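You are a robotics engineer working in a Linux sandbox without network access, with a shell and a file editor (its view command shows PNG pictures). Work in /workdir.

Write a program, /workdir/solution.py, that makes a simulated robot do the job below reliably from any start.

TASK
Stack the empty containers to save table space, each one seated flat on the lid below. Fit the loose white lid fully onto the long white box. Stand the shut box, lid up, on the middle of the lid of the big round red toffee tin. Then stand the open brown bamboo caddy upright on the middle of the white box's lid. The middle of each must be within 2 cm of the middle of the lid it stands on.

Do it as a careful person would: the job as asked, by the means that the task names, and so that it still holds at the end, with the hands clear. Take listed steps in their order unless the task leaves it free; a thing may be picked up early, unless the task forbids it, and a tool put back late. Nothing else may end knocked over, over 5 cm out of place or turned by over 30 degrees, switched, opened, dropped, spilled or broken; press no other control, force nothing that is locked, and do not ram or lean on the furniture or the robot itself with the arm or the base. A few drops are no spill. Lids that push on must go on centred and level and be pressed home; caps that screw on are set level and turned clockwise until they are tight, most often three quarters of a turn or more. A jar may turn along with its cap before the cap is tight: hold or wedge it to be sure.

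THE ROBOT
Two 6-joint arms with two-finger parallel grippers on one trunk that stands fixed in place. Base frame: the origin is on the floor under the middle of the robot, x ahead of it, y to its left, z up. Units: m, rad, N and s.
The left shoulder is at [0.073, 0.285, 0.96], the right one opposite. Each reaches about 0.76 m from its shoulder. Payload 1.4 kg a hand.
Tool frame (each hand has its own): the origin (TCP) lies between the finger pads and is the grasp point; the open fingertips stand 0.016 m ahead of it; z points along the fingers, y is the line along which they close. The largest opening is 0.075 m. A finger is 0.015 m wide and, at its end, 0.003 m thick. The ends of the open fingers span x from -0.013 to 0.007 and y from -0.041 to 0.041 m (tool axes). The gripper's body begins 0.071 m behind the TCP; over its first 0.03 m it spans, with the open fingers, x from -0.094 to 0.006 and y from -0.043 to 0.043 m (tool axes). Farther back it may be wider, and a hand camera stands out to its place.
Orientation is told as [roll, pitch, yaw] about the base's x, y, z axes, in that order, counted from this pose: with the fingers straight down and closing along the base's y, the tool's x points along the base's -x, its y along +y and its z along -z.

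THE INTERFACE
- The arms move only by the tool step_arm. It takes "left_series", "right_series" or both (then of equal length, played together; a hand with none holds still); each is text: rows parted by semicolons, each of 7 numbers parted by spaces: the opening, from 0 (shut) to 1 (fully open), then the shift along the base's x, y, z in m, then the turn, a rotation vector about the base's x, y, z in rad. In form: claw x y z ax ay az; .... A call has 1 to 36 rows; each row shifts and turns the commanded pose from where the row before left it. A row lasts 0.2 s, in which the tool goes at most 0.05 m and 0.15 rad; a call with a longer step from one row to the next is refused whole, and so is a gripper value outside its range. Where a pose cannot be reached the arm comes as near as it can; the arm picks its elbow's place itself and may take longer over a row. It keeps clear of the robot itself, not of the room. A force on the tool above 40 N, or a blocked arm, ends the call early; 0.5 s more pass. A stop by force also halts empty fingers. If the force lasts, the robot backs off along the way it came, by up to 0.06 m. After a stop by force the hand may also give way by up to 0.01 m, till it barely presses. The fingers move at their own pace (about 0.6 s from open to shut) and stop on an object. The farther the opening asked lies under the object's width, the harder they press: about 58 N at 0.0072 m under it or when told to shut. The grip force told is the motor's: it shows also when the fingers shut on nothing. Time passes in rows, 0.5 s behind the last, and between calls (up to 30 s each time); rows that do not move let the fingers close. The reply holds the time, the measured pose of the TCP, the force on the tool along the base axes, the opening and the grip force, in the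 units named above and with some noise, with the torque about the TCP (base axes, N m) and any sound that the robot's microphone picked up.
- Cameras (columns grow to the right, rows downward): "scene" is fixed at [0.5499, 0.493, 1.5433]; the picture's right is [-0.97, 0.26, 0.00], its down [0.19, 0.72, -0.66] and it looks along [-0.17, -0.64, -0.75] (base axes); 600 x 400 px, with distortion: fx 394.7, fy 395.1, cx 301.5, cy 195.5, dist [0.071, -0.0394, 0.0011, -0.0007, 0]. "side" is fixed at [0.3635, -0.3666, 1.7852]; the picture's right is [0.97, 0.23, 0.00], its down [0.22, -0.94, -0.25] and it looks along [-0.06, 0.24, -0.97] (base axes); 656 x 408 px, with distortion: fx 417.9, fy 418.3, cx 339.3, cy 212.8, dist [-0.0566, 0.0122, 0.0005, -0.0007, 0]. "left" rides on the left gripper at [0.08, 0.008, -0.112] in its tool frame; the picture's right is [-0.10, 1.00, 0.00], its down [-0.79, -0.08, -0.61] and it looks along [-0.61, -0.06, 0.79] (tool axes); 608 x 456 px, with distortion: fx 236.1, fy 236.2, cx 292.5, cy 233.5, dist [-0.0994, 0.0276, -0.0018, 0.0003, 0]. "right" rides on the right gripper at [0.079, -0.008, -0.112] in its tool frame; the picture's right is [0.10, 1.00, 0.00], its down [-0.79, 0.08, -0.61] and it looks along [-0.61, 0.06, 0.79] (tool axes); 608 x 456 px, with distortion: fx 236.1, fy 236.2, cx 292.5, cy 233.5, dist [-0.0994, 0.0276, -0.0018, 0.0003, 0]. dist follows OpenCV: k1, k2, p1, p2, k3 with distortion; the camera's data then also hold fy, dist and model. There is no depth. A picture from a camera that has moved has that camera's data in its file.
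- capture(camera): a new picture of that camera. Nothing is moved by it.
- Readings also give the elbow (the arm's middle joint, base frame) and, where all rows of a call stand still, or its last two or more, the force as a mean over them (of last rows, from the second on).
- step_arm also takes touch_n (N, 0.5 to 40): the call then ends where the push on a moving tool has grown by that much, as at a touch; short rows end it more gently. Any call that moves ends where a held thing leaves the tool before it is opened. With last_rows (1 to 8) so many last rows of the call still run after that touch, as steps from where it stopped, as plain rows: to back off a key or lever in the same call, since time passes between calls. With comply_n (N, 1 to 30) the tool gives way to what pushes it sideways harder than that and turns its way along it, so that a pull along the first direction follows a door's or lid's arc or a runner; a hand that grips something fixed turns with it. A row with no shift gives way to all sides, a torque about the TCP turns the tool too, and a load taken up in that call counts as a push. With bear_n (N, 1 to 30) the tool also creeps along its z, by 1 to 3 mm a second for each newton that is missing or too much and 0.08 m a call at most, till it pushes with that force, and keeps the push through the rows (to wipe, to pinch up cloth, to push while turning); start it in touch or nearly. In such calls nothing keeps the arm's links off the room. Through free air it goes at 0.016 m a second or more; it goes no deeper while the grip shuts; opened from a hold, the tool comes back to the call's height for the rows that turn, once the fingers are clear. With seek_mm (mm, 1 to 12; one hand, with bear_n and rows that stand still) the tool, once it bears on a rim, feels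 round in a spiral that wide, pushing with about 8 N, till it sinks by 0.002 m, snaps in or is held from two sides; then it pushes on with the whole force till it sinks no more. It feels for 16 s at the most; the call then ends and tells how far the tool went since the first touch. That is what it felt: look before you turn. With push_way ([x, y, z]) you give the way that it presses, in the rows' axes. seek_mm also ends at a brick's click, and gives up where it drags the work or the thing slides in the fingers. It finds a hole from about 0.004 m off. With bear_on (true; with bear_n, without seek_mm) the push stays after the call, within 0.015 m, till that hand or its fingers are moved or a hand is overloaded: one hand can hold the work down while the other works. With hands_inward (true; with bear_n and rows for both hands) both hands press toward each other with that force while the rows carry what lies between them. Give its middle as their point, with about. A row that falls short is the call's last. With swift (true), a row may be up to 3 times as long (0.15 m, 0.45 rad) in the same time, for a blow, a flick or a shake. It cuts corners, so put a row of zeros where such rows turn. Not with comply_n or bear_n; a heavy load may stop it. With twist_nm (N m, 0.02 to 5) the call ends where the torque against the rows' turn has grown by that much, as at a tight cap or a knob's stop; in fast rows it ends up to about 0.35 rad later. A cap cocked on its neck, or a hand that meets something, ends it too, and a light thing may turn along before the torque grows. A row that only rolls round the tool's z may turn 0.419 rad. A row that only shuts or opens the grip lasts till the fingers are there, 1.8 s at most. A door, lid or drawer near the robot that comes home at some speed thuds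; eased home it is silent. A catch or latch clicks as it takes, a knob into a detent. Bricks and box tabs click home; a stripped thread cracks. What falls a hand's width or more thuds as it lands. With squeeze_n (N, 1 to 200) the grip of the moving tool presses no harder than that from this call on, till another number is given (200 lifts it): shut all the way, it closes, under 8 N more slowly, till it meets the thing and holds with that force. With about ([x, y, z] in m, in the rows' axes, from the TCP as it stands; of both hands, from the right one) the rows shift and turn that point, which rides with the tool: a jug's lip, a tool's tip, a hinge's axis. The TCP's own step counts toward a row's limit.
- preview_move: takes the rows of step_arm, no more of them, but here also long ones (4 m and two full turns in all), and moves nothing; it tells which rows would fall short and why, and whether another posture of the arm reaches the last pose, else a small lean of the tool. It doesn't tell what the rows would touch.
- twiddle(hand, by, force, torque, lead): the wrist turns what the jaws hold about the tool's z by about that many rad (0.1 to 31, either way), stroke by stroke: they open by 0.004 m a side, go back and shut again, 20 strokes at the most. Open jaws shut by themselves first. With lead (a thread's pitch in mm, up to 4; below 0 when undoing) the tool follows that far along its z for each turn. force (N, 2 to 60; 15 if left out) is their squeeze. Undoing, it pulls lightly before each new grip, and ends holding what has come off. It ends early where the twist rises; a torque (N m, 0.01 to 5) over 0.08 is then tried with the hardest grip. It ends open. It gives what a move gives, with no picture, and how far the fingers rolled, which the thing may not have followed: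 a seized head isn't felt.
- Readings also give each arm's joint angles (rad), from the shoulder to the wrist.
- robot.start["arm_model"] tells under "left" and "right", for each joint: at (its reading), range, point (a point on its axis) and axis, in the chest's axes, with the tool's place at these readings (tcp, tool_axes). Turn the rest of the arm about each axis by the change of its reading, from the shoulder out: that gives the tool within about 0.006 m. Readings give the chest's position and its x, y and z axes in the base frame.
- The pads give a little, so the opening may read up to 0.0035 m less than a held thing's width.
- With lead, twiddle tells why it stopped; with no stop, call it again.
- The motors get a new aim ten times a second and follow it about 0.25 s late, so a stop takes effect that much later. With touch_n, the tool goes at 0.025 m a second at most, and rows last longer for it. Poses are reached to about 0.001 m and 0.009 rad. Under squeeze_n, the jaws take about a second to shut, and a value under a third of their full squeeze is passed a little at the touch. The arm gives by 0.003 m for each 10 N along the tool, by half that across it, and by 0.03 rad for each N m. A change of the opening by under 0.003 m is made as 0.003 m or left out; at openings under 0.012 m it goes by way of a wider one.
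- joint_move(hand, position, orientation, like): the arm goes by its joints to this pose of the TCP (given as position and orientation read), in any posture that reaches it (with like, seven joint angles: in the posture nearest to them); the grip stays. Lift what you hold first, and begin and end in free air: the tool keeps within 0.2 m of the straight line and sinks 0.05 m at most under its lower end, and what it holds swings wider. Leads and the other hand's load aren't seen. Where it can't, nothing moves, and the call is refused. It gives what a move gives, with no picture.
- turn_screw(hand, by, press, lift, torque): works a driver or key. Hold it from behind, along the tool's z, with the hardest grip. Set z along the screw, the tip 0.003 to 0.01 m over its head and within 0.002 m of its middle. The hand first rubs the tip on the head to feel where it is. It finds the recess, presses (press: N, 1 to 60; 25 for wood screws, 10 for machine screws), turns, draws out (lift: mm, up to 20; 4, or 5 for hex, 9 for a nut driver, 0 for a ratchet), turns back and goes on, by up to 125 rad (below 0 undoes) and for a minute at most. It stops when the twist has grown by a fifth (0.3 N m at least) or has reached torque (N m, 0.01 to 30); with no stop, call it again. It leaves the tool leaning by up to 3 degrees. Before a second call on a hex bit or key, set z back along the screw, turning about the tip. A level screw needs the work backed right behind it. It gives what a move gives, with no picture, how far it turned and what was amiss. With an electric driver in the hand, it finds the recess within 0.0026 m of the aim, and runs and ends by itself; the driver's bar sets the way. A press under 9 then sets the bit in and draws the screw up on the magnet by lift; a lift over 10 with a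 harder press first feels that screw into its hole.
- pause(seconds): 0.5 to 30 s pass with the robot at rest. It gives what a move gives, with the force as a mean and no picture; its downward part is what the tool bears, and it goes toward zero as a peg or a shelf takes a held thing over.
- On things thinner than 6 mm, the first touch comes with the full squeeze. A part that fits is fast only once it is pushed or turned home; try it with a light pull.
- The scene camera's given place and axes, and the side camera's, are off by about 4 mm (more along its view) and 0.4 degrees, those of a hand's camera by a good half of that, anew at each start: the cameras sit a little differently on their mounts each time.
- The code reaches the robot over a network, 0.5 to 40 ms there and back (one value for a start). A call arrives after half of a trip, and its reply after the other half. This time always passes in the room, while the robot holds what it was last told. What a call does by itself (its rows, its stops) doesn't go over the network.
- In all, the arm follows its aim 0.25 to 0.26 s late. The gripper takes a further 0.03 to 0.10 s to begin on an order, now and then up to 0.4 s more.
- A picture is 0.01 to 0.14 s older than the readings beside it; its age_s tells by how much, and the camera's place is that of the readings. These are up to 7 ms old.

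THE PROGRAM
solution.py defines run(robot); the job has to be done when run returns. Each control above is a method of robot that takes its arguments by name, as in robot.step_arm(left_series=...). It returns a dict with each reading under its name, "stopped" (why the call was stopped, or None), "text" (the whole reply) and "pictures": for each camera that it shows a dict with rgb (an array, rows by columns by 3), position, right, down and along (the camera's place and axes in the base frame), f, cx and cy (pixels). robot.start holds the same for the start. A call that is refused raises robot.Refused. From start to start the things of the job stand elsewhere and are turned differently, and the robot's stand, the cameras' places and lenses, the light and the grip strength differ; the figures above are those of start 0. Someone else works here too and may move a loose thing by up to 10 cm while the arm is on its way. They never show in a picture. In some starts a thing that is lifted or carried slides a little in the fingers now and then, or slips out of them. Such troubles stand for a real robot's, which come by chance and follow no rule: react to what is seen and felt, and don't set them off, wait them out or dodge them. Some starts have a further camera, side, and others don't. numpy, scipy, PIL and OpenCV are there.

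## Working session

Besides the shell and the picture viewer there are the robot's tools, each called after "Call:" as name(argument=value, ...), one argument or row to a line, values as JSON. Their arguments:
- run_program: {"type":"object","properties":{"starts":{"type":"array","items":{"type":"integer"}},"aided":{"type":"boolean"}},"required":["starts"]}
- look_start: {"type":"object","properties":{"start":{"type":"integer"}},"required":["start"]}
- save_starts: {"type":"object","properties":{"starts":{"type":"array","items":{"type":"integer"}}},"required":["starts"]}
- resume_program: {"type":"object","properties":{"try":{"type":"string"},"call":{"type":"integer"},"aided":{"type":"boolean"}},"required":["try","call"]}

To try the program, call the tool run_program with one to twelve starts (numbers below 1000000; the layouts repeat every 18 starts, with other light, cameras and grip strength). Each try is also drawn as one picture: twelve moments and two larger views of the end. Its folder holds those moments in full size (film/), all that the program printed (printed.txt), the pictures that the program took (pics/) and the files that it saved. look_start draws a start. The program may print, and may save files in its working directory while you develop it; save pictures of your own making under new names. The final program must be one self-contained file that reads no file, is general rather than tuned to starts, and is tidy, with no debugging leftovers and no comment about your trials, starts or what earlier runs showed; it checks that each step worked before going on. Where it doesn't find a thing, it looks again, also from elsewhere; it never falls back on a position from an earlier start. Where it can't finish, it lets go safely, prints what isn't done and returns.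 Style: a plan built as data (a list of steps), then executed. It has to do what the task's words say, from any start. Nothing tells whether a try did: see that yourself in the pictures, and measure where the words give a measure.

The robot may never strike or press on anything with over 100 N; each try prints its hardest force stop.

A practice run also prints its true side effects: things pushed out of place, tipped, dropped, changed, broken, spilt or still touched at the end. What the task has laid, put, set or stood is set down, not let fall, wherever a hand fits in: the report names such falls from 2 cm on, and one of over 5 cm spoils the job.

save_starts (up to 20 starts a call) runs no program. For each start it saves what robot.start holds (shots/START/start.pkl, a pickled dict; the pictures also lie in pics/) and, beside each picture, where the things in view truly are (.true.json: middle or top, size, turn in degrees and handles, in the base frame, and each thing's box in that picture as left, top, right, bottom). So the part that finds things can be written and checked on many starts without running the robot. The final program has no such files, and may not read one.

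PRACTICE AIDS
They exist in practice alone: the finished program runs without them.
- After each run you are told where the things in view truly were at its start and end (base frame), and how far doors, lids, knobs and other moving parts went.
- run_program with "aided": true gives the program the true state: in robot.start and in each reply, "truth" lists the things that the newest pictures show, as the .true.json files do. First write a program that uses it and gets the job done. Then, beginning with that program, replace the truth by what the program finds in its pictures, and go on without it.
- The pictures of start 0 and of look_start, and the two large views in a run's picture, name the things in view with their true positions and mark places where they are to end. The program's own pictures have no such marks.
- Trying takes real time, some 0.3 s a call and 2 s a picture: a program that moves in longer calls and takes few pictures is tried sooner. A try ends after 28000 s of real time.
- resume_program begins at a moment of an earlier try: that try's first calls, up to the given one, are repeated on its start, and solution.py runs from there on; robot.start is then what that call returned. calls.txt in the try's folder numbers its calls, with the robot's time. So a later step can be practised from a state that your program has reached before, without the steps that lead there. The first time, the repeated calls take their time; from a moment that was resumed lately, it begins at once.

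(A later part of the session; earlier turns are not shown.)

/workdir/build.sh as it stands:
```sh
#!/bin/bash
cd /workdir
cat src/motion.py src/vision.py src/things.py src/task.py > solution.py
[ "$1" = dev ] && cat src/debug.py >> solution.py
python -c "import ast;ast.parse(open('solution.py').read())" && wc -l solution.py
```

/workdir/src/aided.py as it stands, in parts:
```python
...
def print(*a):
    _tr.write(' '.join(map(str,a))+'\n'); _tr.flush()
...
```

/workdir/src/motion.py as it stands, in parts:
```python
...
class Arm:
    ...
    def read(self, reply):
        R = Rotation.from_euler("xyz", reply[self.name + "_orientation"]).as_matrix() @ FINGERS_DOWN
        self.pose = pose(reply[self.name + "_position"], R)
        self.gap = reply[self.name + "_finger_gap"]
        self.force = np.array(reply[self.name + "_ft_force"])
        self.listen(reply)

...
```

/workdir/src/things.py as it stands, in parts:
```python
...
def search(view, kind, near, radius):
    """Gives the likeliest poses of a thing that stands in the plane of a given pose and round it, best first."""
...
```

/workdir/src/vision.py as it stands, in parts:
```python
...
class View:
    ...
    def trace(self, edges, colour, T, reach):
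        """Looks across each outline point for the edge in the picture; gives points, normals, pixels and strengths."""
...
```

Call:
run_program(
  starts=[110,111,112,113,114,115,116,117,118,119,120,121],
)

```text
start 110: the program ran to its end; ended at 233 s after 189 calls; force stops 0; side effects: none; picture: runs/042_start110/film.png
truly, at the start (base frame, m): long white box middle [0.447, -0.397, 0.776], turned -90.0 degrees; toffee tin lid middle [0.55, -0.05, 0.82], turned -90.0 degrees; bamboo caddy middle [0.406, 0.175, 0.818], turned 65.0 degrees; long white box lid middle [0.37, -0.23, 0.759], turned -90.0 degrees; toffee tin middle [0.55, -0.05, 0.788], turned -90.0 degrees
truly, at the end (base frame, m): long white box middle [0.547, -0.051, 0.855], turned 29.0 degrees; toffee tin lid middle [0.55, -0.05, 0.82], turned -90.0 degrees; bamboo caddy middle [0.549, -0.052, 0.951], turned 43.0 degrees; long white box lid middle [0.547, -0.051, 0.874], turned 29.0 degrees; postal scale tare button middle [0.594, -0.485, 0.769], slid to -0.0 (shut 0.0, open 0.002); toffee tin middle [0.55, -0.05, 0.788], turned -90.0 degrees
truly, parts that move: postal scale tare button slides from 0 (shut) to 2 (open) mm: -0 at the start, -0 to -0 on the way, -0 at the end; tiny chain bell turns from 0 (shut) to 360 (open) degrees: 0 at the start, 0 to 0 on the way, 0 at the end; small chain bell turns from 0 (shut) to 360 (open) degrees: -0.2 at the start, -0.2 to -0.2 on the way, -0.2 at the end; tiny string bell turns from 0 (shut) to 360 (open) degrees: 0.1 at the start, 0.1 to 0.1 on the way, 0.1 at the end; medium chain bell turns from 0 (shut) to 360 (open) degrees: -1.3 at the start, -1.3 to -1.3 on the way, -1.3 at the end; large chain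 bell turns from 0 (shut) to 360 (open) degrees: 0.3 at the start, 0.3 to 0.3 on the way, 0.3 at the end; medium chain bell clapper turns from -25 (shut) to 25 (open) degrees: 0 at the start, 0 to 0 on the way, 0 at the end; small string bell turns from 0 (shut) to 360 (open) degrees: -3 at the start, -3 to -3 on the way, -3 at the end
done

start 111: the program ran to its end; ended at 195 s after 156 calls; force stops 0; side effects: none; picture: runs/042_start111/film.png
truly, at the start (base frame, m): long white box middle [0.481, -0.217, 0.776], turned -90.0 degrees; toffee tin lid middle [0.55, 0.05, 0.82], turned -90.0 degrees; bamboo caddy middle [0.423, 0.258, 0.818], turned 166.0 degrees; long white box lid middle [0.37, -0.13, 0.759], turned -90.0 degrees; toffee tin middle [0.55, 0.05, 0.788], turned -90.0 degrees; postal scale tare button middle [0.594, -0.385, 0.769], slid to -0.0 (shut 0.0, open 0.002); postal scale middle [0.68, -0.33, 0.759], turned -90.0 degrees; pen middle [0.615, -0.475, 0.755], turned -30.0 degrees
truly, at the end (base frame, m): long white box middle [0.55, 0.048, 0.855], turned -143.0 degrees; toffee tin lid middle [0.55, 0.05, 0.82], turned -90.0 degrees; bamboo caddy middle [0.549, 0.048, 0.951], turned 177.0 degrees; long white box lid middle [0.55, 0.048, 0.874], turned -143.0 degrees; postal scale tare button middle [0.594, -0.385, 0.769], slid to -0.0 (shut 0.0, open 0.002); toffee tin middle [0.55, 0.05, 0.788], turned -90.0 degrees; pen middle [0.615, -0.475, 0.755], turned -30.0 degrees
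truly, parts that move: postal scale tare button slides from 0 (shut) to 2 (open) mm: -0 at the start, -0 to -0 on the way, -0 at the end; small chain bell clapper turns from -26 (shut) to 26 (open) degrees: 0 at the start, 0 to 0 on the way, 0 at the end; tiny chain bell turns from 0 (shut) to 360 (open) degrees: 0 at the start, 0 to 0 on the way, 0 at the end; small chain bell turns from 0 (shut) to 360 (open) degrees: -0.2 at the start, -0.2 to -0.2 on the way, -0.2 at the end; medium chain bell clapper turns from -25 (shut) to 25 (open) degrees: 0 at the start, 0 to 0 on the way, 0 at the end; medium chain bell turns from 0 (shut) to 360 (open) degrees: -1.3 at the start, -1.3 to -1.3 on the way, -1.3 at the end; tiny string bell turns from 0 (shut) to 360 (open) degrees: 0.1 at the start, 0.1 to 0.1 on the way, 0.1 at the end; mini cow bell clip jaw turns from 0 (shut) to 32 (open) degrees: -0 at the start, -0 to -0 on the way, -0 at the end
done

start 112: the program ran to its end; ended at 254 s after 188 calls; force stops 0; side effects: none; picture: runs/042_start112/film.png
truly, at the start (base frame, m): long white box middle [0.57, -0.34, 0.776], turned -90.0 degrees; toffee tin lid middle [0.6, -0.05, 0.82], turned -90.0 degrees; bamboo caddy middle [0.396, 0.131, 0.818], turned -172.0 degrees; long white box lid middle [0.42, -0.23, 0.759], turned -90.0 degrees; toffee tin middle [0.6, -0.05, 0.788], turned -90.0 degrees
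truly, at the end (base frame, m): long white box middle [0.598, -0.049, 0.855], turned 27.0 degrees; toffee tin lid middle [0.6, -0.05, 0.82], turned -90.0 degrees; bamboo caddy middle [0.602, -0.05, 0.951], turned 166.0 degrees; long white box lid middle [0.598, -0.049, 0.874], turned 27.0 degrees
truly, parts that move: postal scale tare button slides from 0 (shut) to 2 (open) mm: -0 at the start, -0 to -0 on the way, -0 at the end; small chain bell turns from 0 (shut) to 360 (open) degrees: -0.2 at the start, -0.2 to -0.2 on the way, -0.2 at the end; medium chain bell turns from 0 (shut) to 360 (open) degrees: -1.3 at the start, -1.3 to -1.3 on the way, -1.3 at the end; tiny chain bell turns from 0 (shut) to 360 (open) degrees: 0 at the start, 0 to 0 on the way, 0 at the end; large chain bell turns from 0 (shut) to 360 (open) degrees: 0.3 at the start, 0.3 to 0.3 on the way, 0.3 at the end; small chain bell clapper turns from -26 (shut) to 26 (open) degrees: 0 at the start, 0 to 0 on the way, 0 at the end; medium chain bell clapper turns from -25 (shut) to 25 (open) degrees: 0 at the start, 0 to 0 on the way, 0 at the end; tiny string bell turns from 0 (shut) to 360 (open) degrees: 0.1 at the start, 0.1 to 0.1 on the way, 0.1 at the end
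done

start 113: the program ran to its end; ended at 220 s after 174 calls; force stops 0; side effects: none; picture: runs/042_start113/film.png
truly, at the start (base frame, m): long white box middle [0.494, -0.354, 0.776], turned -90.0 degrees; toffee tin lid middle [0.55, 0.0, 0.82], turned -90.0 degrees; bamboo caddy middle [0.531, 0.211, 0.818], turned -15.0 degrees; long white box lid middle [0.37, -0.18, 0.759], turned -90.0 degrees; toffee tin middle [0.55, 0.0, 0.788], turned -90.0 degrees
truly, at the end (base frame, m): long white box middle [0.553, -0.006, 0.855], turned 35.0 degrees; toffee tin lid middle [0.55, 0.0, 0.82], turned -90.0 degrees; bamboo caddy middle [0.562, -0.013, 0.951], turned -31.0 degrees; long white box lid middle [0.553, -0.006, 0.874], turned 35.0 degrees; postal scale tare button middle [0.594, -0.435, 0.769], slid to -0.0 (shut 0.0, open 0.002)
truly, parts that move: postal scale tare button slides from 0 (shut) to 2 (open) mm: -0 at the start, -0 to -0 on the way, -0 at the end; small chain bell clapper turns from -26 (shut) to 26 (open) degrees: 0 at the start, 0 to 0 on the way, 0 at the end; small chain bell turns from 0 (shut) to 360 (open) degrees: -0.2 at the start, -0.2 to -0.2 on the way, -0.2 at the end; tiny chain bell turns from 0 (shut) to 360 (open) degrees: 0 at the start, 0 to 0 on the way, 0 at the end; medium chain bell clapper turns from -25 (shut) to 25 (open) degrees: 0 at the start, 0 to 0 on the way, 0 at the end; tiny string bell turns from 0 (shut) to 360 (open) degrees: 0.1 at the start, 0.1 to 0.1 on the way, 0.1 at the end; medium chain bell turns from 0 (shut) to 360 (open) degrees: -1.3 at the start, -1.3 to -1.3 on the way, -1.3 at the end; large chain bell turns from 0 (shut) to 360 (open) degrees: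 0.3 at the start, 0.3 to 0.3 on the way, 0.3 at the end
stand the caddy on the box: the left hand is held up
done

start 114: the program ran to its end; ended at 249 s after 205 calls; force stops 0; side effects: none; picture: runs/042_start114/film.png
truly, at the start (base frame, m): long white box middle [0.42, -0.246, 0.776], turned -90.0 degrees; toffee tin lid middle [0.5, 0.05, 0.82], turned -90.0 degrees; bamboo caddy middle [0.449, 0.288, 0.818], turned -97.0 degrees; long white box lid middle [0.32, -0.13, 0.759], turned -90.0 degrees; toffee tin middle [0.5, 0.05, 0.788], turned -90.0 degrees; postal scale tare button middle [0.544, -0.385, 0.769], slid to -0.0 (shut 0.0, open 0.002); postal scale middle [0.63, -0.33, 0.759], turned -90.0 degrees; tiny chain bell middle [0.675, 0.117, 0.756], turned to 0.0 degrees (shut 0.0, open 360.0); pen middle [0.565, -0.475, 0.755], turned -30.0 degrees; tiny string bell middle [0.663, 0.254, 0.761], turned to 0.1 degrees (shut 0.0, open 360.0)
truly, at the end (base frame, m): long white box middle [0.496, 0.048, 0.855], turned -143.0 degrees; toffee tin lid middle [0.5, 0.05, 0.82], turned -90.0 degrees; bamboo caddy middle [0.498, 0.047, 0.951], turned -74.0 degrees; long white box lid middle [0.496, 0.048, 0.874], turned -143.0 degrees; postal scale tare button middle [0.544, -0.385, 0.769], slid to -0.0 (shut 0.0, open 0.002); toffee tin middle [0.5, 0.05, 0.788], turned -90.0 degrees; pen middle [0.565, -0.475, 0.755], turned -30.0 degrees; postal scale middle [0.63, -0.33, 0.759], turned -90.0 degrees; tiny string bell clapper middle [0.65, 0.261, 0.755], turned to 0.1 degrees (shut -26.0, open 26.0)
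truly, parts that move: postal scale tare button slides from 0 (shut) to 2 (open) mm: -0 at the start, -0 to -0 on the way, -0 at the end; tiny chain bell turns from 0 (shut) to 360 (open) degrees: 0 at the start, 0 to 0 on the way, 0 at the end; tiny string bell turns from 0 (shut) to 360 (open) degrees: 0.1 at the start, 0.1 to 0.1 on the way, 0.1 at the end; small chain bell clapper turns from -26 (shut) to 26 (open) degrees: 0 at the start, 0 to 0 on the way, 0 at the end; small chain bell turns from 0 (shut) to 360 (open) degrees: -0.2 at the start, -0.2 to -0.2 on the way, -0.2 at the end; medium chain bell clapper turns from -25 (shut) to 25 (open) degrees: 0 at the start, 0 to 0 on the way, 0 at the end; medium chain bell turns from 0 (shut) to 360 (open) degrees: -1.3 at the start, -1.3 to -1.3 on the way, -1.3 at the end; mini cow bell clip jaw turns from 0 (shut) to 32 (open) degrees: -0 at the start, -0 to -0 on the way, -0 at the end
stand the caddy on the box: stopped in row 6 (left hand): the held thing left the tool; the commanded pose is now the measured one
done

start 115: the program ran to its end; ended at 215 s after 171 calls; force stops 0; side effects: none; picture: runs/042_start115/film.png
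truly, at the start (base frame, m): long white box middle [0.449, -0.323, 0.776], turned -90.0 degrees; toffee tin lid middle [0.55, -0.05, 0.82], turned -90.0 degrees; bamboo caddy middle [0.353, 0.187, 0.818], turned -145.0 degrees; long white box lid middle [0.37, -0.23, 0.759], turned -90.0 degrees; toffee tin middle [0.55, -0.05, 0.788], turned -90.0 degrees; postal scale tare button middle [0.594, -0.485, 0.769], slid to -0.0 (shut 0.0, open 0.002); postal scale middle [0.68, -0.43, 0.759], turned -90.0 degrees
truly, at the end (base frame, m): long white box middle [0.552, -0.046, 0.855], turned -151.0 degrees; toffee tin lid middle [0.55, -0.05, 0.82], turned -90.0 degrees; bamboo caddy middle [0.55, -0.048, 0.951], turned -168.0 degrees; long white box lid middle [0.552, -0.046, 0.874], turned -151.0 degrees; postal scale tare button middle [0.594, -0.485, 0.769], slid to -0.0 (shut 0.0, open 0.002); toffee tin middle [0.55, -0.05, 0.788], turned -90.0 degrees
truly, parts that move: postal scale tare button slides from 0 (shut) to 2 (open) mm: -0 at the start, -0 to -0 on the way, -0 at the end; small chain bell clapper turns from -26 (shut) to 26 (open) degrees: 0 at the start, 0 to 0 on the way, 0 at the end; small chain bell turns from 0 (shut) to 360 (open) degrees: -0.2 at the start, -0.2 to -0.2 on the way, -0.2 at the end; tiny chain bell turns from 0 (shut) to 360 (open) degrees: 0 at the start, 0 to 0 on the way, 0 at the end; medium chain bell clapper turns from -25 (shut) to 25 (open) degrees: 0 at the start, 0 to 0 on the way, 0 at the end; medium chain bell turns from 0 (shut) to 360 (open) degrees: -1.3 at the start, -1.3 to -1.3 on the way, -1.3 at the end; tiny string bell turns from 0 (shut) to 360 (open) degrees: 0.1 at the start, 0.1 to 0.1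 on the way, 0.1 at the end; mini cow bell clip jaw turns from 0 (shut) to 32 (open) degrees: -0 at the start, -0 to -0 on the way, -0 at the end
done

start 116: the program ran to its end; ended at 219 s after 182 calls; force stops 0; side effects: none; picture: runs/042_start116/film.png
truly, at the start (base frame, m): long white box middle [0.472, -0.326, 0.776], turned -90.0 degrees; toffee tin lid middle [0.55, 0.0, 0.82], turned -90.0 degrees; bamboo caddy middle [0.369, 0.261, 0.818], turned -134.0 degrees; long white box lid middle [0.37, -0.18, 0.759], turned -90.0 degrees; toffee tin middle [0.55, 0.0, 0.788], turned -90.0 degrees; postal scale tare button middle [0.594, -0.435, 0.769], slid to -0.0 (shut 0.0, open 0.002)
truly, at the end (base frame, m): long white box middle [0.553, 0.002, 0.855], turned 27.0 degrees; toffee tin lid middle [0.55, 0.0, 0.82], turned -90.0 degrees; bamboo caddy middle [0.551, 0.0, 0.952], turned -155.0 degrees; long white box lid middle [0.553, 0.002, 0.875], turned 27.0 degrees; postal scale tare button middle [0.594, -0.435, 0.769], slid to -0.0 (shut 0.0, open 0.002)
truly, parts that move: postal scale tare button slides from 0 (shut) to 2 (open) mm: -0 at the start, -0 to -0 on the way, -0 at the end; small chain bell clapper turns from -26 (shut) to 26 (open) degrees: 0 at the start, 0 to 0 on the way, 0 at the end; tiny chain bell turns from 0 (shut) to 360 (open) degrees: 0 at the start, 0 to 0 on the way, 0 at the end; small chain bell turns from 0 (shut) to 360 (open) degrees: -0.2 at the start, -0.2 to -0.2 on the way, -0.2 at the end; medium chain bell clapper turns from -25 (shut) to 25 (open) degrees: 0 at the start, 0 to 0 on the way, 0 at the end; medium chain bell turns from 0 (shut) to 360 (open) degrees: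 -1.3 at the start, -1.3 to -1.3 on the way, -1.3 at the end; tiny string bell turns from 0 (shut) to 360 (open) degrees: 0.1 at the start, 0.1 to 0.1 on the way, 0.1 at the end; mini cow bell clip jaw turns from 0 (shut) to 32 (open) degrees: -0 at the start, -0 to -0 on the way, -0 at the end
done

start 117: the program ran to its end; ended at 197 s after 153 calls; force stops 0; side effects: none; picture: runs/042_start117/film.png
truly, at the start (base frame, m): long white box middle [0.485, -0.221, 0.776], turned -90.0 degrees; toffee tin lid middle [0.55, 0.05, 0.82], turned -90.0 degrees; bamboo caddy middle [0.371, 0.204, 0.818], turned -13.0 degrees; long white box lid middle [0.37, -0.13, 0.759], turned -90.0 degrees; toffee tin middle [0.55, 0.05, 0.788], turned -90.0 degrees; postal scale tare button middle [0.594, -0.385, 0.769], slid to -0.0 (shut 0.0, open 0.002); postal scale middle [0.68, -0.33, 0.759], turned -90.0 degrees; pen middle [0.615, -0.475, 0.755], turned -30.0 degrees
truly, at the end (base frame, m): long white box middle [0.551, 0.048, 0.855], turned -145.0 degrees; toffee tin lid middle [0.55, 0.05, 0.82], turned -90.0 degrees; bamboo caddy middle [0.559, 0.045, 0.951], turned 27.0 degrees; long white box lid middle [0.551, 0.048, 0.874], turned -145.0 degrees; postal scale tare button middle [0.594, -0.385, 0.769], slid to -0.0 (shut 0.0, open 0.002); toffee tin middle [0.55, 0.05, 0.788], turned -90.0 degrees; pen middle [0.615, -0.475, 0.755], turned -30.0 degrees
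truly, parts that move: postal scale tare button slides from 0 (shut) to 2 (open) mm: -0 at the start, -0 to -0 on the way, -0 at the end; small chain bell clapper turns from -26 (shut) to 26 (open) degrees: 0 at the start, 0 to 0 on the way, 0 at the end; small chain bell turns from 0 (shut) to 360 (open) degrees: -0.2 at the start, -0.2 to -0.2 on the way, -0.2 at the end; tiny chain bell turns from 0 (shut) to 360 (open) degrees: 0 at the start, 0 to 0 on the way, 0 at the end; medium chain bell clapper turns from -25 (shut) to 25 (open) degrees: 0 at the start, 0 to 0 on the way, 0 at the end; medium chain bell turns from 0 (shut) to 360 (open) degrees: -1.3 at the start, -1.3 to -1.3 on the way, -1.3 at the end; tiny string bell turns from 0 (shut) to 360 (open) degrees: 0.1 at the start, 0.1 to 0.1 on the way, 0.1 at the end; mini cow bell clip jaw turns from 0 (shut) to 32 (open) degrees: -0 at the start, -0 to -0 on the way, -0 at the end
done

start 118: the program ran to its end; ended at 202 s after 158 calls; force stops 0; side effects: none; picture: runs/042_start118/film.png
truly, at the start (base frame, m): long white box middle [0.503, -0.251, 0.776], turned -90.0 degrees; toffee tin lid middle [0.55, 0.0, 0.82], turned -90.0 degrees; bamboo caddy middle [0.387, 0.165, 0.818], turned -12.0 degrees; long white box lid middle [0.37, -0.18, 0.759], turned -90.0 degrees; toffee tin middle [0.55, 0.0, 0.788], turned -90.0 degrees; postal scale tare button middle [0.594, -0.435, 0.769], slid to -0.0 (shut 0.0, open 0.002)
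truly, at the end (base frame, m): long white box middle [0.55, 0.001, 0.855], turned -150.0 degrees; toffee tin lid middle [0.55, 0.0, 0.82], turned -90.0 degrees; bamboo caddy middle [0.553, -0.001, 0.951], turned -38.0 degrees; long white box lid middle [0.55, 0.001, 0.874], turned -150.0 degrees; postal scale tare button middle [0.594, -0.435, 0.769], slid to -0.0 (shut 0.0, open 0.002)
truly, parts that move: postal scale tare button slides from 0 (shut) to 2 (open) mm: -0 at the start, -0 to -0 on the way, -0 at the end; small chain bell clapper turns from -26 (shut) to 26 (open) degrees: 0 at the start, 0 to 0 on the way, 0 at the end; small chain bell turns from 0 (shut) to 360 (open) degrees: -0.2 at the start, -0.2 to -0.2 on the way, -0.2 at the end; tiny chain bell turns from 0 (shut) to 360 (open) degrees: 0 at the start, 0 to 0 on the way, 0 at the end; medium chain bell clapper turns from -25 (shut) to 25 (open) degrees: 0 at the start, 0 to 0 on the way, 0 at the end; medium chain bell turns from 0 (shut) to 360 (open) degrees: -1.3 at the start, -1.3 to -1.3 on the way, -1.3 at the end; large chain bell turns from 0 (shut) to 360 (open) degrees: 0.3 at the start, 0.3 to 0.3 on the way, 0.3 at the end; tiny string bell turns from 0 (shut) to 360 (open) degrees: 0.1 at the start, 0.1 to 0.1 on the way, 0.1 at the end
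done

start 119: the program ran to its end; ended at 174 s after 142 calls; force stops 0; side effects: none; picture: runs/042_start119/film.png
truly, at the start (base frame, m): long white box middle [0.507, -0.162, 0.776], turned -90.0 degrees; toffee tin lid middle [0.55, 0.05, 0.82], turned -90.0 degrees; bamboo caddy middle [0.387, 0.233, 0.818], turned -61.0 degrees; long white box lid middle [0.37, -0.13, 0.759], turned -90.0 degrees; postal scale tare button middle [0.594, -0.385, 0.769], slid to -0.0 (shut 0.0, open 0.002); toffee tin middle [0.55, 0.05, 0.788], turned -90.0 degrees; postal scale middle [0.68, -0.33, 0.759], turned -90.0 degrees; pen middle [0.615, -0.475, 0.755], turned -30.0 degrees
truly, at the end (base frame, m): long white box middle [0.553, 0.049, 0.855], turned -143.0 degrees; toffee tin lid middle [0.55, 0.05, 0.82], turned -90.0 degrees; bamboo caddy middle [0.554, 0.047, 0.951], turned -31.0 degrees; long white box lid middle [0.553, 0.049, 0.874], turned -143.0 degrees; postal scale tare button middle [0.594, -0.385, 0.769], slid to -0.0 (shut 0.0, open 0.002); toffee tin middle [0.55, 0.05, 0.788], turned -90.0 degrees; pen middle [0.615, -0.475, 0.755], turned -30.0 degrees
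truly, parts that move: postal scale tare button slides from 0 (shut) to 2 (open) mm: -0 at the start, -0 to -0 on the way, -0 at the end; small chain bell clapper turns from -26 (shut) to 26 (open) degrees: 0 at the start, 0 to 0 on the way, 0 at the end; small chain bell turns from 0 (shut) to 360 (open) degrees: -0.2 at the start, -0.2 to -0.2 on the way, -0.2 at the end; tiny chain bell turns from 0 (shut) to 360 (open) degrees: 0 at the start, 0 to 0 on the way, 0 at the end; medium chain bell turns from 0 (shut) to 360 (open) degrees: -1.3 at the start, -1.3 to -1.3 on the way, -1.3 at the end; large chain bell turns from 0 (shut) to 360 (open) degrees: 0.3 at the start, 0.3 to 0.3 on the way, 0.3 at the end; mini cow bell clip jaw turns from 0 (shut) to 32 (open) degrees: -0 at the start, -0 to -0 on the way, -0 at the end; medium chain bell clapper turns from -25 (shut) to 25 (open) degrees: 0 at the start, 0 to 0 on the way, 0 at the end
done

start 120: the program ran to its end; ended at 171 s after 145 calls; force stops 0; side effects: none; picture: runs/042_start120/film.png
truly, at the start (base frame, m): long white box middle [0.415, -0.264, 0.776], turned -90.0 degrees; toffee tin lid middle [0.5, 0.0, 0.82], turned -90.0 degrees; bamboo caddy middle [0.442, 0.254, 0.818], turned -159.0 degrees; long white box lid middle [0.32, -0.18, 0.759], turned -90.0 degrees; toffee tin middle [0.5, 0.0, 0.788], turned -90.0 degrees; postal scale tare button middle [0.544, -0.435, 0.769], slid to -0.0 (shut 0.0, open 0.002); postal scale middle [0.63, -0.38, 0.759], turned -90.0 degrees; pen middle [0.565, -0.525, 0.755], turned -30.0 degrees
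truly, at the end (base frame, m): long white box middle [0.499, -0.005, 0.855], turned -144.0 degrees; toffee tin lid middle [0.5, 0.0, 0.82], turned -90.0 degrees; bamboo caddy middle [0.499, -0.006, 0.951], turned 173.0 degrees; long white box lid middle [0.499, -0.005, 0.874], turned -144.0 degrees; postal scale tare button middle [0.544, -0.435, 0.769], slid to -0.0 (shut 0.0, open 0.002); postal scale middle [0.63, -0.38, 0.759], turned -90.0 degrees; pen middle [0.565, -0.525, 0.755], turned -30.0 degrees; toffee tin middle [0.5, 0.0, 0.788], turned -90.0 degrees; brass turtle middle [0.633, 0.411, 0.757], turned -50.0 degrees
truly, parts that move: postal scale tare button slides from 0 (shut) to 2 (open) mm: -0 at the start, -0 to -0 on the way, -0 at the end; small chain bell turns from 0 (shut) to 360 (open) degrees: -0.2 at the start, -0.2 to -0.2 on the way, -0.2 at the end; tiny chain bell turns from 0 (shut) to 360 (open) degrees: 0 at the start, 0 to 0 on the way, 0 at the end; small chain bell clapper turns from -26 (shut) to 26 (open) degrees: 0 at the start, 0 to 0 on the way, 0 at the end; medium chain bell clapper turns from -25 (shut) to 25 (open) degrees: 0 at the start, 0 to 0 on the way, 0 at the end; medium chain bell turns from 0 (shut) to 360 (open) degrees: -1.3 at the start, -1.3 to -1.3 on the way, -1.3 at the end; tiny string bell turns from 0 (shut) to 360 (open) degrees: 0.1 at the start, 0.1 to 0.1 on the way, 0.1 at the end; mini cow bell clip jaw turns from 0 (shut) to 32 (open) degrees: -0 at the start, -0 to -0 on the way, -0 at the end
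done

start 121: the program ran to its end; ended at 172 s after 129 calls; force stops 0; side effects: none; picture: runs/042_start121/film.png
truly, at the start (base frame, m): long white box middle [0.51, -0.233, 0.776], turned -90.0 degrees; toffee tin lid middle [0.55, -0.05, 0.82], turned -90.0 degrees; bamboo caddy middle [0.334, 0.088, 0.818], turned -99.0 degrees; long white box lid middle [0.37, -0.23, 0.759], turned -90.0 degrees; toffee tin middle [0.55, -0.05, 0.788], turned -90.0 degrees; postal scale tare button middle [0.594, -0.485, 0.769], slid to -0.0 (shut 0.0, open 0.002); postal scale middle [0.68, -0.43, 0.759], turned -90.0 degrees
truly, at the end (base frame, m): long white box middle [0.55, -0.05, 0.855], turned -154.0 degrees; toffee tin lid middle [0.55, -0.05, 0.82], turned -90.0 degrees; bamboo caddy middle [0.551, -0.047, 0.952], turned -119.0 degrees; long white box lid middle [0.55, -0.05, 0.875], turned -154.0 degrees; postal scale tare button middle [0.594, -0.485, 0.769], slid to -0.0 (shut 0.0, open 0.002); toffee tin middle [0.55, -0.05, 0.788], turned -90.0 degrees
truly, parts that move: postal scale tare button slides from 0 (shut) to 2 (open) mm: -0 at the start, -0 to -0 on the way, -0 at the end; small chain bell turns from 0 (shut) to 360 (open) degrees: -0.2 at the start, -0.2 to -0.2 on the way, -0.2 at the end; tiny chain bell turns from 0 (shut) to 360 (open) degrees: 0 at the start, 0 to 0 on the way, 0 at the end; medium chain bell turns from 0 (shut) to 360 (open) degrees: -1.3 at the start, -1.3 to -1.3 on the way, -1.3 at the end; large chain bell turns from 0 (shut) to 360 (open) degrees: 0.3 at the start, 0.3 to 0.3 on the way, 0.3 at the end; mini cow bell clip jaw turns from 0 (shut) to 32 (open) degrees: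 -0 at the start, -0 to -0 on the way, -0 at the end; mini cow bell clip jaw turns from 0 (shut) to 32 (open) degrees: -0 at the start, -0 to -0 on the way, -0 at the end; small chain bell clapper turns from -26 (shut) to 26 (open) degrees: 0 at the start, 0 to 0 on the way, 0 at the end
done
```

```bash
cd /workdir && sed -n '150,174p' runs/042_start113/calls.txt | cut -c1-150; echo; grep -n "left the tool" runs/042_start114/calls.txt | cut -c1-200
```

```text
150 191.4 s capture
151 191.4 s capture
152 191.5 s capture
153 193.8 s step_arm
154 195.0 s step_arm
155 196.2 s step_arm
156 197.1 s step_arm
157 198.0 s step_arm
158 199.2 s step_arm
159 200.6 s step_arm
160 201.3 s step_arm
161 202.7 s step_arm
162 203.8 s step_arm
163 205.2 s step_arm
164 207.7 s step_arm
165 209.2 s step_arm
166 210.8 s step_arm
167 212.2 s step_arm
168 215.9 s step_arm
169 218.3 s step_arm
170 219.6 s step_arm
171 219.7 s capture
172 219.7 s capture
173 219.8 s capture
174 219.9 s capture
```

View /workdir/runs/042_start113/film.png

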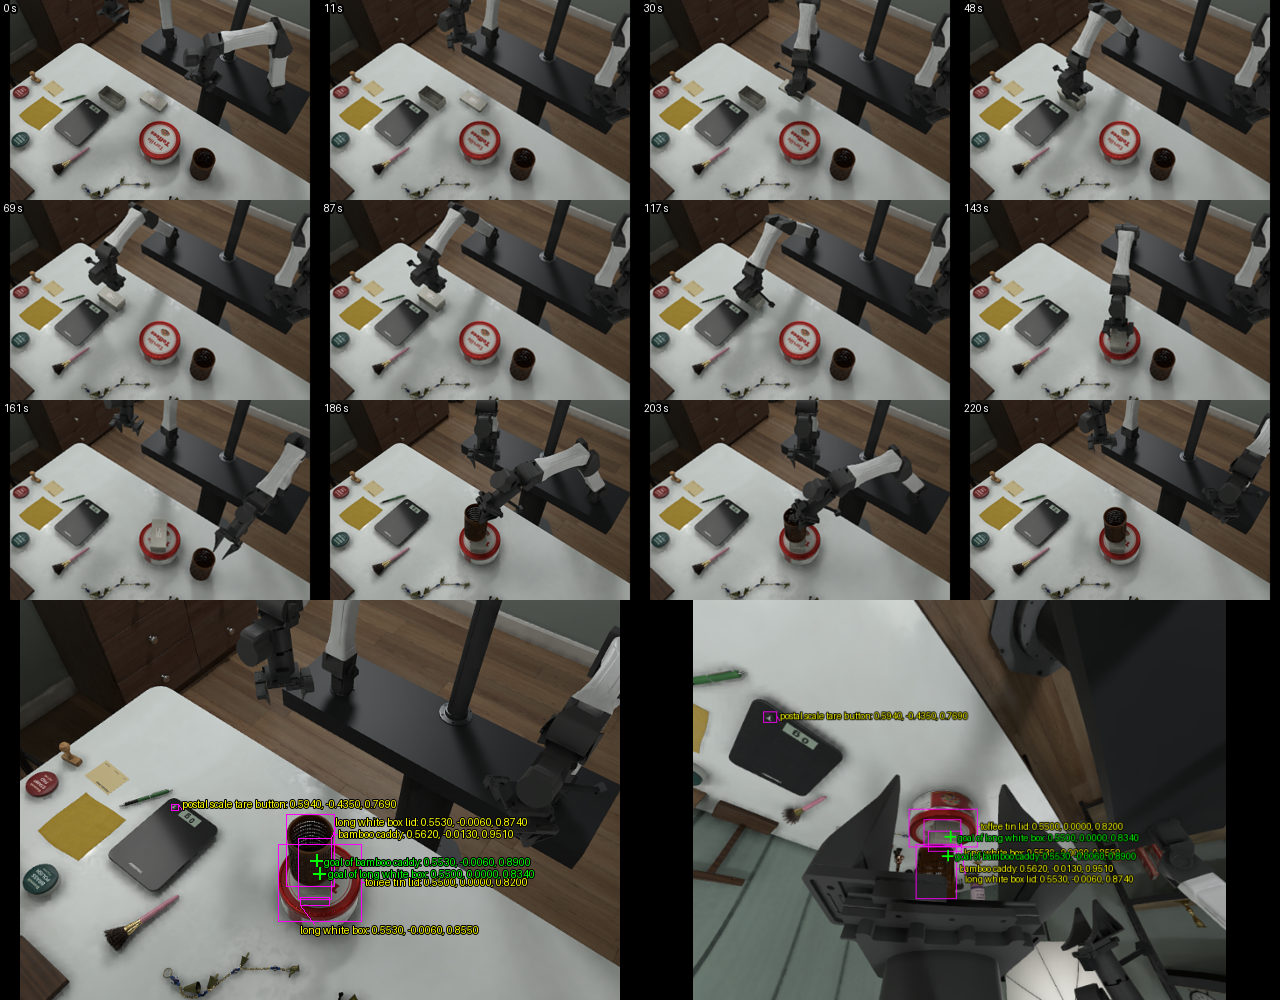

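View /workdir/runs/042_start114/film.png

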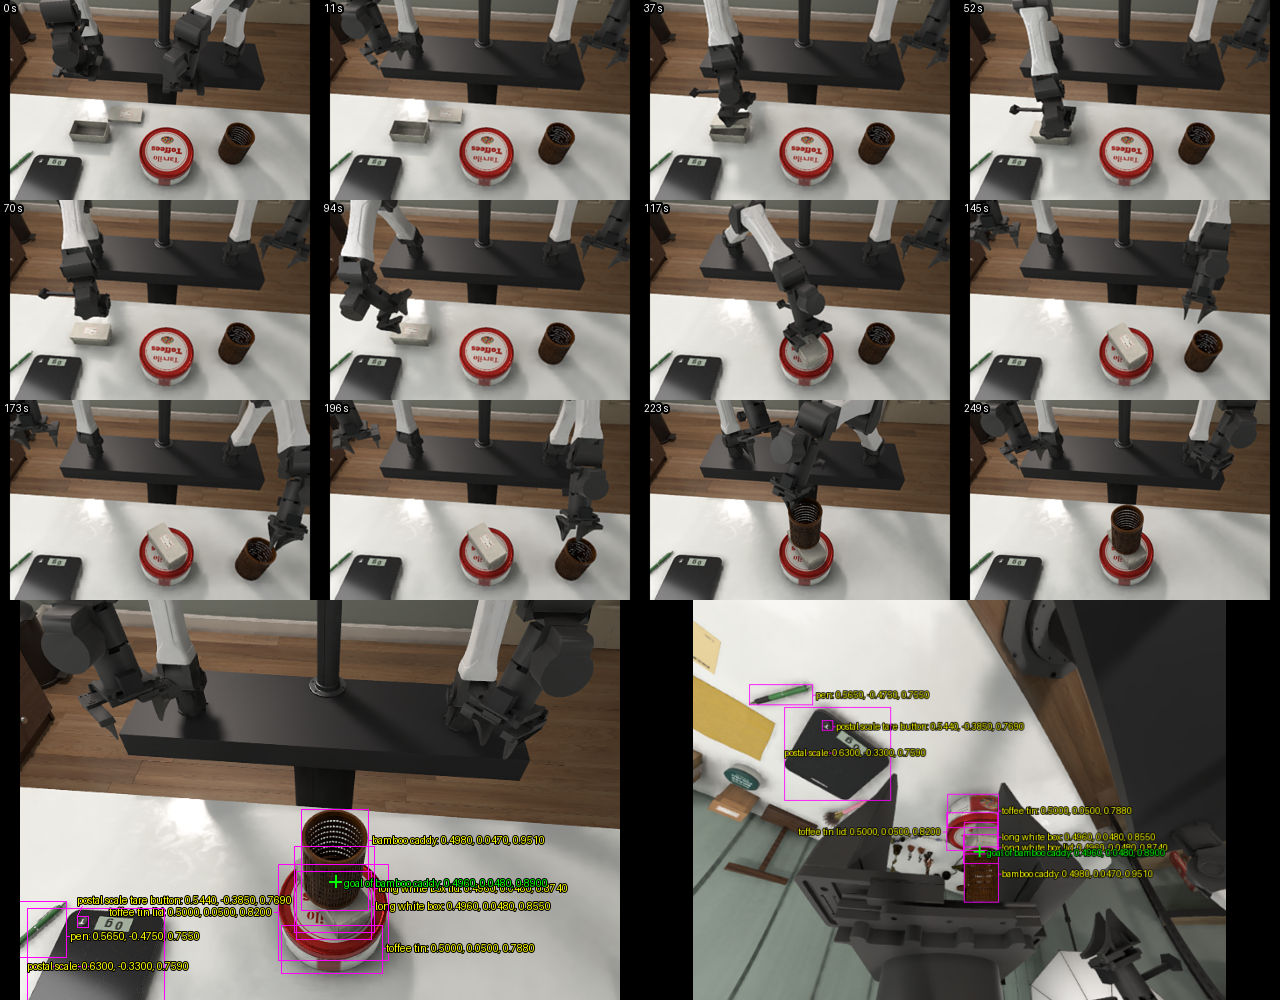

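```bash
cd /workdir && cp solution.py solution_v2.py && ./build.sh dev
```

```text
1106 solution.py
```

Call:
run_program(
  starts=[113],
  aided=true,
)

```text
start 113: the program ran to its end; ended at 222 s after 177 calls; force stops 0; side effects: none; picture: runs/043_start113/film.png
truly, at the start (base frame, m): long white box middle [0.494, -0.354, 0.776], turned -90.0 degrees; toffee tin lid middle [0.55, 0.0, 0.82], turned -90.0 degrees; bamboo caddy middle [0.531, 0.211, 0.818], turned -15.0 degrees; long white box lid middle [0.37, -0.18, 0.759], turned -90.0 degrees; toffee tin middle [0.55, 0.0, 0.788], turned -90.0 degrees
truly, at the end (base frame, m): long white box middle [0.551, -0.005, 0.855], turned 35.0 degrees; toffee tin lid middle [0.55, 0.0, 0.82], turned -90.0 degrees; bamboo caddy middle [0.555, -0.005, 0.952], turned -35.0 degrees; long white box lid middle [0.551, -0.005, 0.875], turned 35.0 degrees; postal scale tare button middle [0.594, -0.435, 0.769], slid to -0.0 (shut 0.0, open 0.002)
truly, parts that move: postal scale tare button slides from 0 (shut) to 2 (open) mm: -0 at the start, -0 to -0 on the way, -0 at the end; small chain bell clapper turns from -26 (shut) to 26 (open) degrees: 0 at the start, 0 to 0 on the way, 0 at the end; small chain bell turns from 0 (shut) to 360 (open) degrees: -0.2 at the start, -0.2 to -0.2 on the way, -0.2 at the end; tiny chain bell turns from 0 (shut) to 360 (open) degrees: 0 at the start, 0 to 0 on the way, 0 at the end; tiny string bell turns from 0 (shut) to 360 (open) degrees: 0.1 at the start, 0.1 to 0.1 on the way, 0.1 at the end; medium chain bell turns from 0 (shut) to 360 (open) degrees: -1.3 at the start, -1.3 to -1.3 on the way, -1.3 at the end; large chain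 bell turns from 0 (shut) to 360 (open) degrees: 0.3 at the start, 0.3 to 0.3 on the way, 0.3 at the end; small string bell turns from 0 (shut) to 360 (open) degrees: -3 at the start, -3 to -3 on the way, -3 at the end
done
```

```bash
cd /workdir && grep "PLAN caddy" runs/043_start113/trace.txt | cut -c1-190; awk '$1>192' runs/043_start113/trace.txt | grep -v locate | cut -c1-150; diff <(cut -d' ' -f1-4 runs/042_start113/calls.txt) <(cut -d' ' -f1-4 runs/043_start113/calls.txt) | head -4
echo; python - <<'E'
import glob,re,numpy as np
# the lift out of the caddy after its release, in all traced runs
for f in sorted(sum([glob.glob(f'/workdir/runs/{p}_*/trace.txt') for p in ('038','039','041','043')],[])):
    L=open(f).read().split('\n'); ks=[i for i,l in enumerate(L) if re.search(r'grip \w+ 0.04 gap',l) and 'grip' in L[i-2]]
    if not ks: continue
    e=[]
    for l in L[ks[-1]+1:]:
        m=re.search(r'err \[(.*?)\]',l)
        if not m or len(e)>=5: break
        e.append(round(float(np.linalg.norm(np.array(m[1].split(),float)))))
    if max(e)>7: print(f[14:26],e)
E
```

```text
155.4 PLAN caddy left lean 55 y0.043 [529.7 209.  749.1] y-8.4 t0.0 -> [556.2   1.7 926.5] y-31.0 t0.0 margins 0.82 [0.42, 0.61]
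193.0     mv l c150 [ 576.2   36.2 1030.9] err [-1.6 -0.9 -5.9] f [-6.7  3.5 -6. ] 
194.0     mv l c151 [ 578.1   38.2 1041.6] err [0.3 1.1 4.8] f [-6.8  3.3 -5.4] 
194.9     mv l c152 [ 575.2   35.7 1030.6] err [-2.6 -1.4 -6.2] f [ 9.2 -4.4  2.3] 
195.8     mv l c153 [ 580.4   35.2 1043.4] err [ 2.6 -1.9  6.6] f [11.1 -5.9  4.1] 
195.8   #45 left match caddy g0.72 [557.1   1.6 910.9] y-31.4 t1.4 d [ 0.2 -0.2 -0.1] TRUE [555.  -8. 986.] y-35 t1
195.8   hold caddy [ 95.1 -49.2  88. ] [ 2.9 47.6 -1.5] gap 0.0061
195.8   TRI caddy [ 7.4 -7.5 91.1] y-0.9 t1.2 TRUE [ 0. -3. 35.] [  5.  -8. 165.]
198.4     mv l c158 [ 578.    38.9 1022.8] err [-0.6  1.3  6.2] f [ 6.7 -4.4  2.2] 
199.4     mv l c159 [ 577.9   37.3 1021.7] err [-0.7 -0.3  5.1] f [ 1.7 -0.5  1.7] 
200.3     mv l c160 [ 578.8   38.6 1018.8] err [0.2 1.  2.2] f [-3.2  1.3 -1.1] 
201.3     mv l c161 [ 579.4   39.5 1014.4] err [ 0.6  0.9 -1.4] f [-1.2  0.3 -2.5] T
202.0     mv l c162 [ 578.7   38.1 1013.3] err [-0.1 -0.5  0.5] f [ 4.2 -2.7  1.4] T
202.9     mv l c163 [ 579.1   39.8 1008.7] err [ 0.3  1.2 -1.1] f [ 4.3 -2.3  1. ] T
203.9     mv l c164 [ 579.3   37.4 1005.9] err [ 0.5 -1.2 -0.9] f [ 8.1 -3.7  2. ] T
205.0     mv l c165 [ 580.2   38.3 1005.7] err [ 1.4 -0.3  1.9] f [12.3 -6.4  4.7] T
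206.2     mv l c166 [ 578.8   37.4 1005.5] err [-0.  -1.2  4.7] f [ 7.2 -3.5  3.2] T
206.2   lower True z 1005.5
206.9     mv l c167 [ 579.1   37.6 1005.3] err [ 0.3  0.2 -0.2] f [-0.6  1.1 -1.2] 
208.3   grip left 0.0181 gap 0.0181
209.4     mv l c169 [ 581.7   37.  1015.5] err [ 2.4 -0.9  2.1] f [-10.7   5.   -5.4] 
210.8   grip left 0.04 gap 0.04
213.3     mv l c171 [ 582.7   38.  1053.7] err [0.8 1.6 0.4] f [-12.    6.3  -6.3] 
215.5     mv l c172 [ 528.8   66.3 1088.4] err [0.7 0.3 0.4] f [ 6.1 -2.7  2.7] 
218.8     mv l c173 [ 299.9  299.5 1022. ] err [-0.1 -0.5  2. ] f [ 0.5 -1.1 -0.4] 
218.8   TRI caddy [ 5.2 -3.2 56.2] y38.8 t0.1 TRUE [ 1. -5. 35.] [  5.  -5. 132.]
218.8 INSPECT {'shut box': '[ 2.2 -3.2 -0.5] y35.1 t0.1', 'caddy': '[ 5.2 -3.2 56.2] y38.8 t0.1'} TRUE [ 1. -5. 35.] [  5.  -5. 132.]
218.8 LETGO NoneType: None
221.7     mv r c177 [ 299.5 -299.1 1014.8] err [-0.5  0.9 -5.2] f [ 0.3  1.7 -0.7] 
221.7 END cpu 13 calls 177
7c7
< 7 11.1 s step_arm
---
> 7 11.2 s step_arm

039_start74/ [6, 8, 3, 3]
```

```bash
cd /workdir && cat > solution.py <<'E'
def run(robot):
    for k in ("clock", "stopped", "left_position", "left_orientation", "left_ft_force", "left_finger_gap", "left_joint angles", "right_position"):
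        print(k, robot.start.get(k))
    print([l for l in robot.start["text"].split("\n") if not l.startswith(("left_", "right_", "chest", "clock"))])
E
```

```text
(no output)
```

Call:
resume_program(
  try="042_start113",
  call=163,
)

```text
start 113: the program ran to its end; ended at 205 s after 0 calls; force stops 0; side effects: none; picture: runs/044_start113/film.png
truly, at the start (base frame, m): long white box middle [0.494, -0.354, 0.776], turned -90.0 degrees; toffee tin lid middle [0.55, 0.0, 0.82], turned -90.0 degrees; bamboo caddy middle [0.531, 0.211, 0.818], turned -15.0 degrees; long white box lid middle [0.37, -0.18, 0.759], turned -90.0 degrees; toffee tin middle [0.55, 0.0, 0.788], turned -90.0 degrees
truly, at the end (base frame, m): long white box middle [0.553, -0.006, 0.855], turned 35.0 degrees; toffee tin lid middle [0.55, 0.0, 0.82], turned -90.0 degrees; bamboo caddy middle [0.562, -0.013, 0.951], turned -31.0 degrees; long white box lid middle [0.553, -0.006, 0.874], turned 35.0 degrees; toffee tin middle [0.55, 0.0, 0.788], turned -90.0 degrees; tiny chain bell middle [0.725, 0.067, 0.756], turned to 0.0 degrees (shut 0.0, open 360.0); small chain bell middle [0.776, -0.031, 0.756], turned to -0.2 degrees (shut 0.0, open 360.0); tiny string bell middle [0.713, 0.204, 0.761], turned to 0.1 degrees (shut 0.0, open 360.0); mini cow bell middle [0.857, 0.051, 0.762], turned -81.0 degrees; medium chain bell middle [0.85, -0.053, 0.757], turned to -1.3 degrees (shut 0.0, open 360.0); mini cow bell middle [0.875, 0.015, 0.762], turned -83.0 degrees; large chain bell middle [0.883, -0.076, 0.759], turned to 0.3 degrees (shut 0.0, open 360.0); flower handle bell middle [0.919, -0.018, 0.804], turned -86.0 degrees; bead chain middle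 [0.892, -0.127, 0.758], turned -90.0 degrees; small string bell middle [0.84, 0.265, 0.764], turned to -3.0 degrees (shut 0.0, open 360.0)
truly, parts that move: postal scale tare button slides from 0 (shut) to 2 (open) mm: -0 at the start, -0 to -0 on the way, -0 at the end; small chain bell turns from 0 (shut) to 360 (open) degrees: -0.2 at the start, -0.2 to -0.2 on the way, -0.2 at the end; tiny chain bell turns from 0 (shut) to 360 (open) degrees: 0 at the start, 0 to 0 on the way, 0 at the end; tiny string bell turns from 0 (shut) to 360 (open) degrees: 0.1 at the start, 0.1 to 0.1 on the way, 0.1 at the end; medium chain bell turns from 0 (shut) to 360 (open) degrees: -1.3 at the start, -1.3 to -1.3 on the way, -1.3 at the end; large chain bell turns from 0 (shut) to 360 (open) degrees: 0.3 at the start, 0.3 to 0.3 on the way, 0.3 at the end; small string bell turns from 0 (shut) to 360 (open) degrees: -3 at the start, -3 to -3 on the way, -3 at the end; medium string bell turns from 0 (shut) to 360 (open) degrees: -0.1 at the start, -0.1 to -0.1 on the way, -0.1 at the end
clock 205.2
stopped None
left_position [0.5827, 0.0325, 1.0142]
left_orientation [0.007, -0.757, -0.578]
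left_ft_force [-6.6, 2.9, -3.1]
left_finger_gap 0.0398
left_joint angles [0.457, 0.838, 0.0, 0.639, 0.909, 1.496, -0.087]
right_position [0.371, -0.1111, 1.0844]
["left joints allow a turn about the tool's z of: [1.92, -2.094]"]
```

Call:
resume_program(
  try="042_start113",
  call=164,
)

```text
start 113: the program ran to its end; ended at 208 s after 0 calls; force stops 0; side effects: none; picture: runs/045_start113/film.png
truly, at the start (base frame, m): long white box middle [0.494, -0.354, 0.776], turned -90.0 degrees; toffee tin lid middle [0.55, 0.0, 0.82], turned -90.0 degrees; bamboo caddy middle [0.531, 0.211, 0.818], turned -15.0 degrees; long white box lid middle [0.37, -0.18, 0.759], turned -90.0 degrees; toffee tin middle [0.55, 0.0, 0.788], turned -90.0 degrees
truly, at the end (base frame, m): long white box middle [0.553, -0.006, 0.855], turned 35.0 degrees; toffee tin lid middle [0.55, 0.0, 0.82], turned -90.0 degrees; bamboo caddy middle [0.562, -0.013, 0.951], turned -31.0 degrees; long white box lid middle [0.553, -0.006, 0.874], turned 35.0 degrees; toffee tin middle [0.55, 0.0, 0.788], turned -90.0 degrees; tiny chain bell middle [0.725, 0.067, 0.756], turned to 0.0 degrees (shut 0.0, open 360.0); small chain bell clapper middle [0.763, -0.034, 0.753], turned to 0.0 degrees (shut -26.0, open 26.0); small chain bell middle [0.776, -0.031, 0.756], turned to -0.2 degrees (shut 0.0, open 360.0); tiny string bell middle [0.713, 0.204, 0.761], turned to 0.1 degrees (shut 0.0, open 360.0); mini cow bell clip jaw middle [0.854, 0.051, 0.793], turned to -0.0 degrees (shut 0.0, open 32.0); mini cow bell clip middle [0.859, 0.052, 0.787], turned to -0.6 degrees (shut -55.0, open 55.0); mini cow bell clip jaw middle [0.872, 0.014, 0.793], turned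 to -0.0 degrees (shut 0.0, open 32.0); mini cow bell clip middle [0.877, 0.015, 0.787], turned to -0.6 degrees (shut -55.0, open 55.0); medium chain bell clapper middle [0.836, -0.055, 0.754], turned to 0.0 degrees (shut -25.0, open 25.0); mini cow bell middle [0.857, 0.051, 0.762], turned -81.0 degrees; medium chain bell middle [0.85, -0.053, 0.757], turned to -1.3 degrees (shut 0.0, open 360.0)
truly, parts that move: tiny chain bell turns from 0 (shut) to 360 (open) degrees: 0 at the start, 0 to 0 on the way, 0 at the end; small chain bell clapper turns from -26 (shut) to 26 (open) degrees: 0 at the start, 0 to 0 on the way, 0 at the end; small chain bell turns from 0 (shut) to 360 (open) degrees: -0.2 at the start, -0.2 to -0.2 on the way, -0.2 at the end; tiny string bell turns from 0 (shut) to 360 (open) degrees: 0.1 at the start, 0.1 to 0.1 on the way, 0.1 at the end; mini cow bell clip jaw turns from 0 (shut) to 32 (open) degrees: -0 at the start, -0 to -0 on the way, -0 at the end; mini cow bell clip turns from -55 (shut) to 55 (open) degrees: -0.6 at the start, -0.6 to -0.6 on the way, -0.6 at the end; mini cow bell clip jaw turns from 0 (shut) to 32 (open) degrees: -0 at the start, -0 to -0 on the way, -0 at the end; mini cow bell clip turns from -55 (shut) to 55 (open) degrees: -0.6 at the start, -0.6 to -0.6 on the way, -0.6 at the end
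clock 207.7
stopped None
left_position [0.5741, 0.0356, 1.0415]
left_orientation [0.007, -0.754, -0.578]
left_ft_force [5.2, -2.7, 0.8]
left_finger_gap 0.0398
left_joint angles [0.461, 0.881, 0.0, 0.438, 1.07, 1.497, -0.086]
right_position [0.3708, -0.1111, 1.0846]
["left joints allow a turn about the tool's z of: [1.92, -2.094]"]
```

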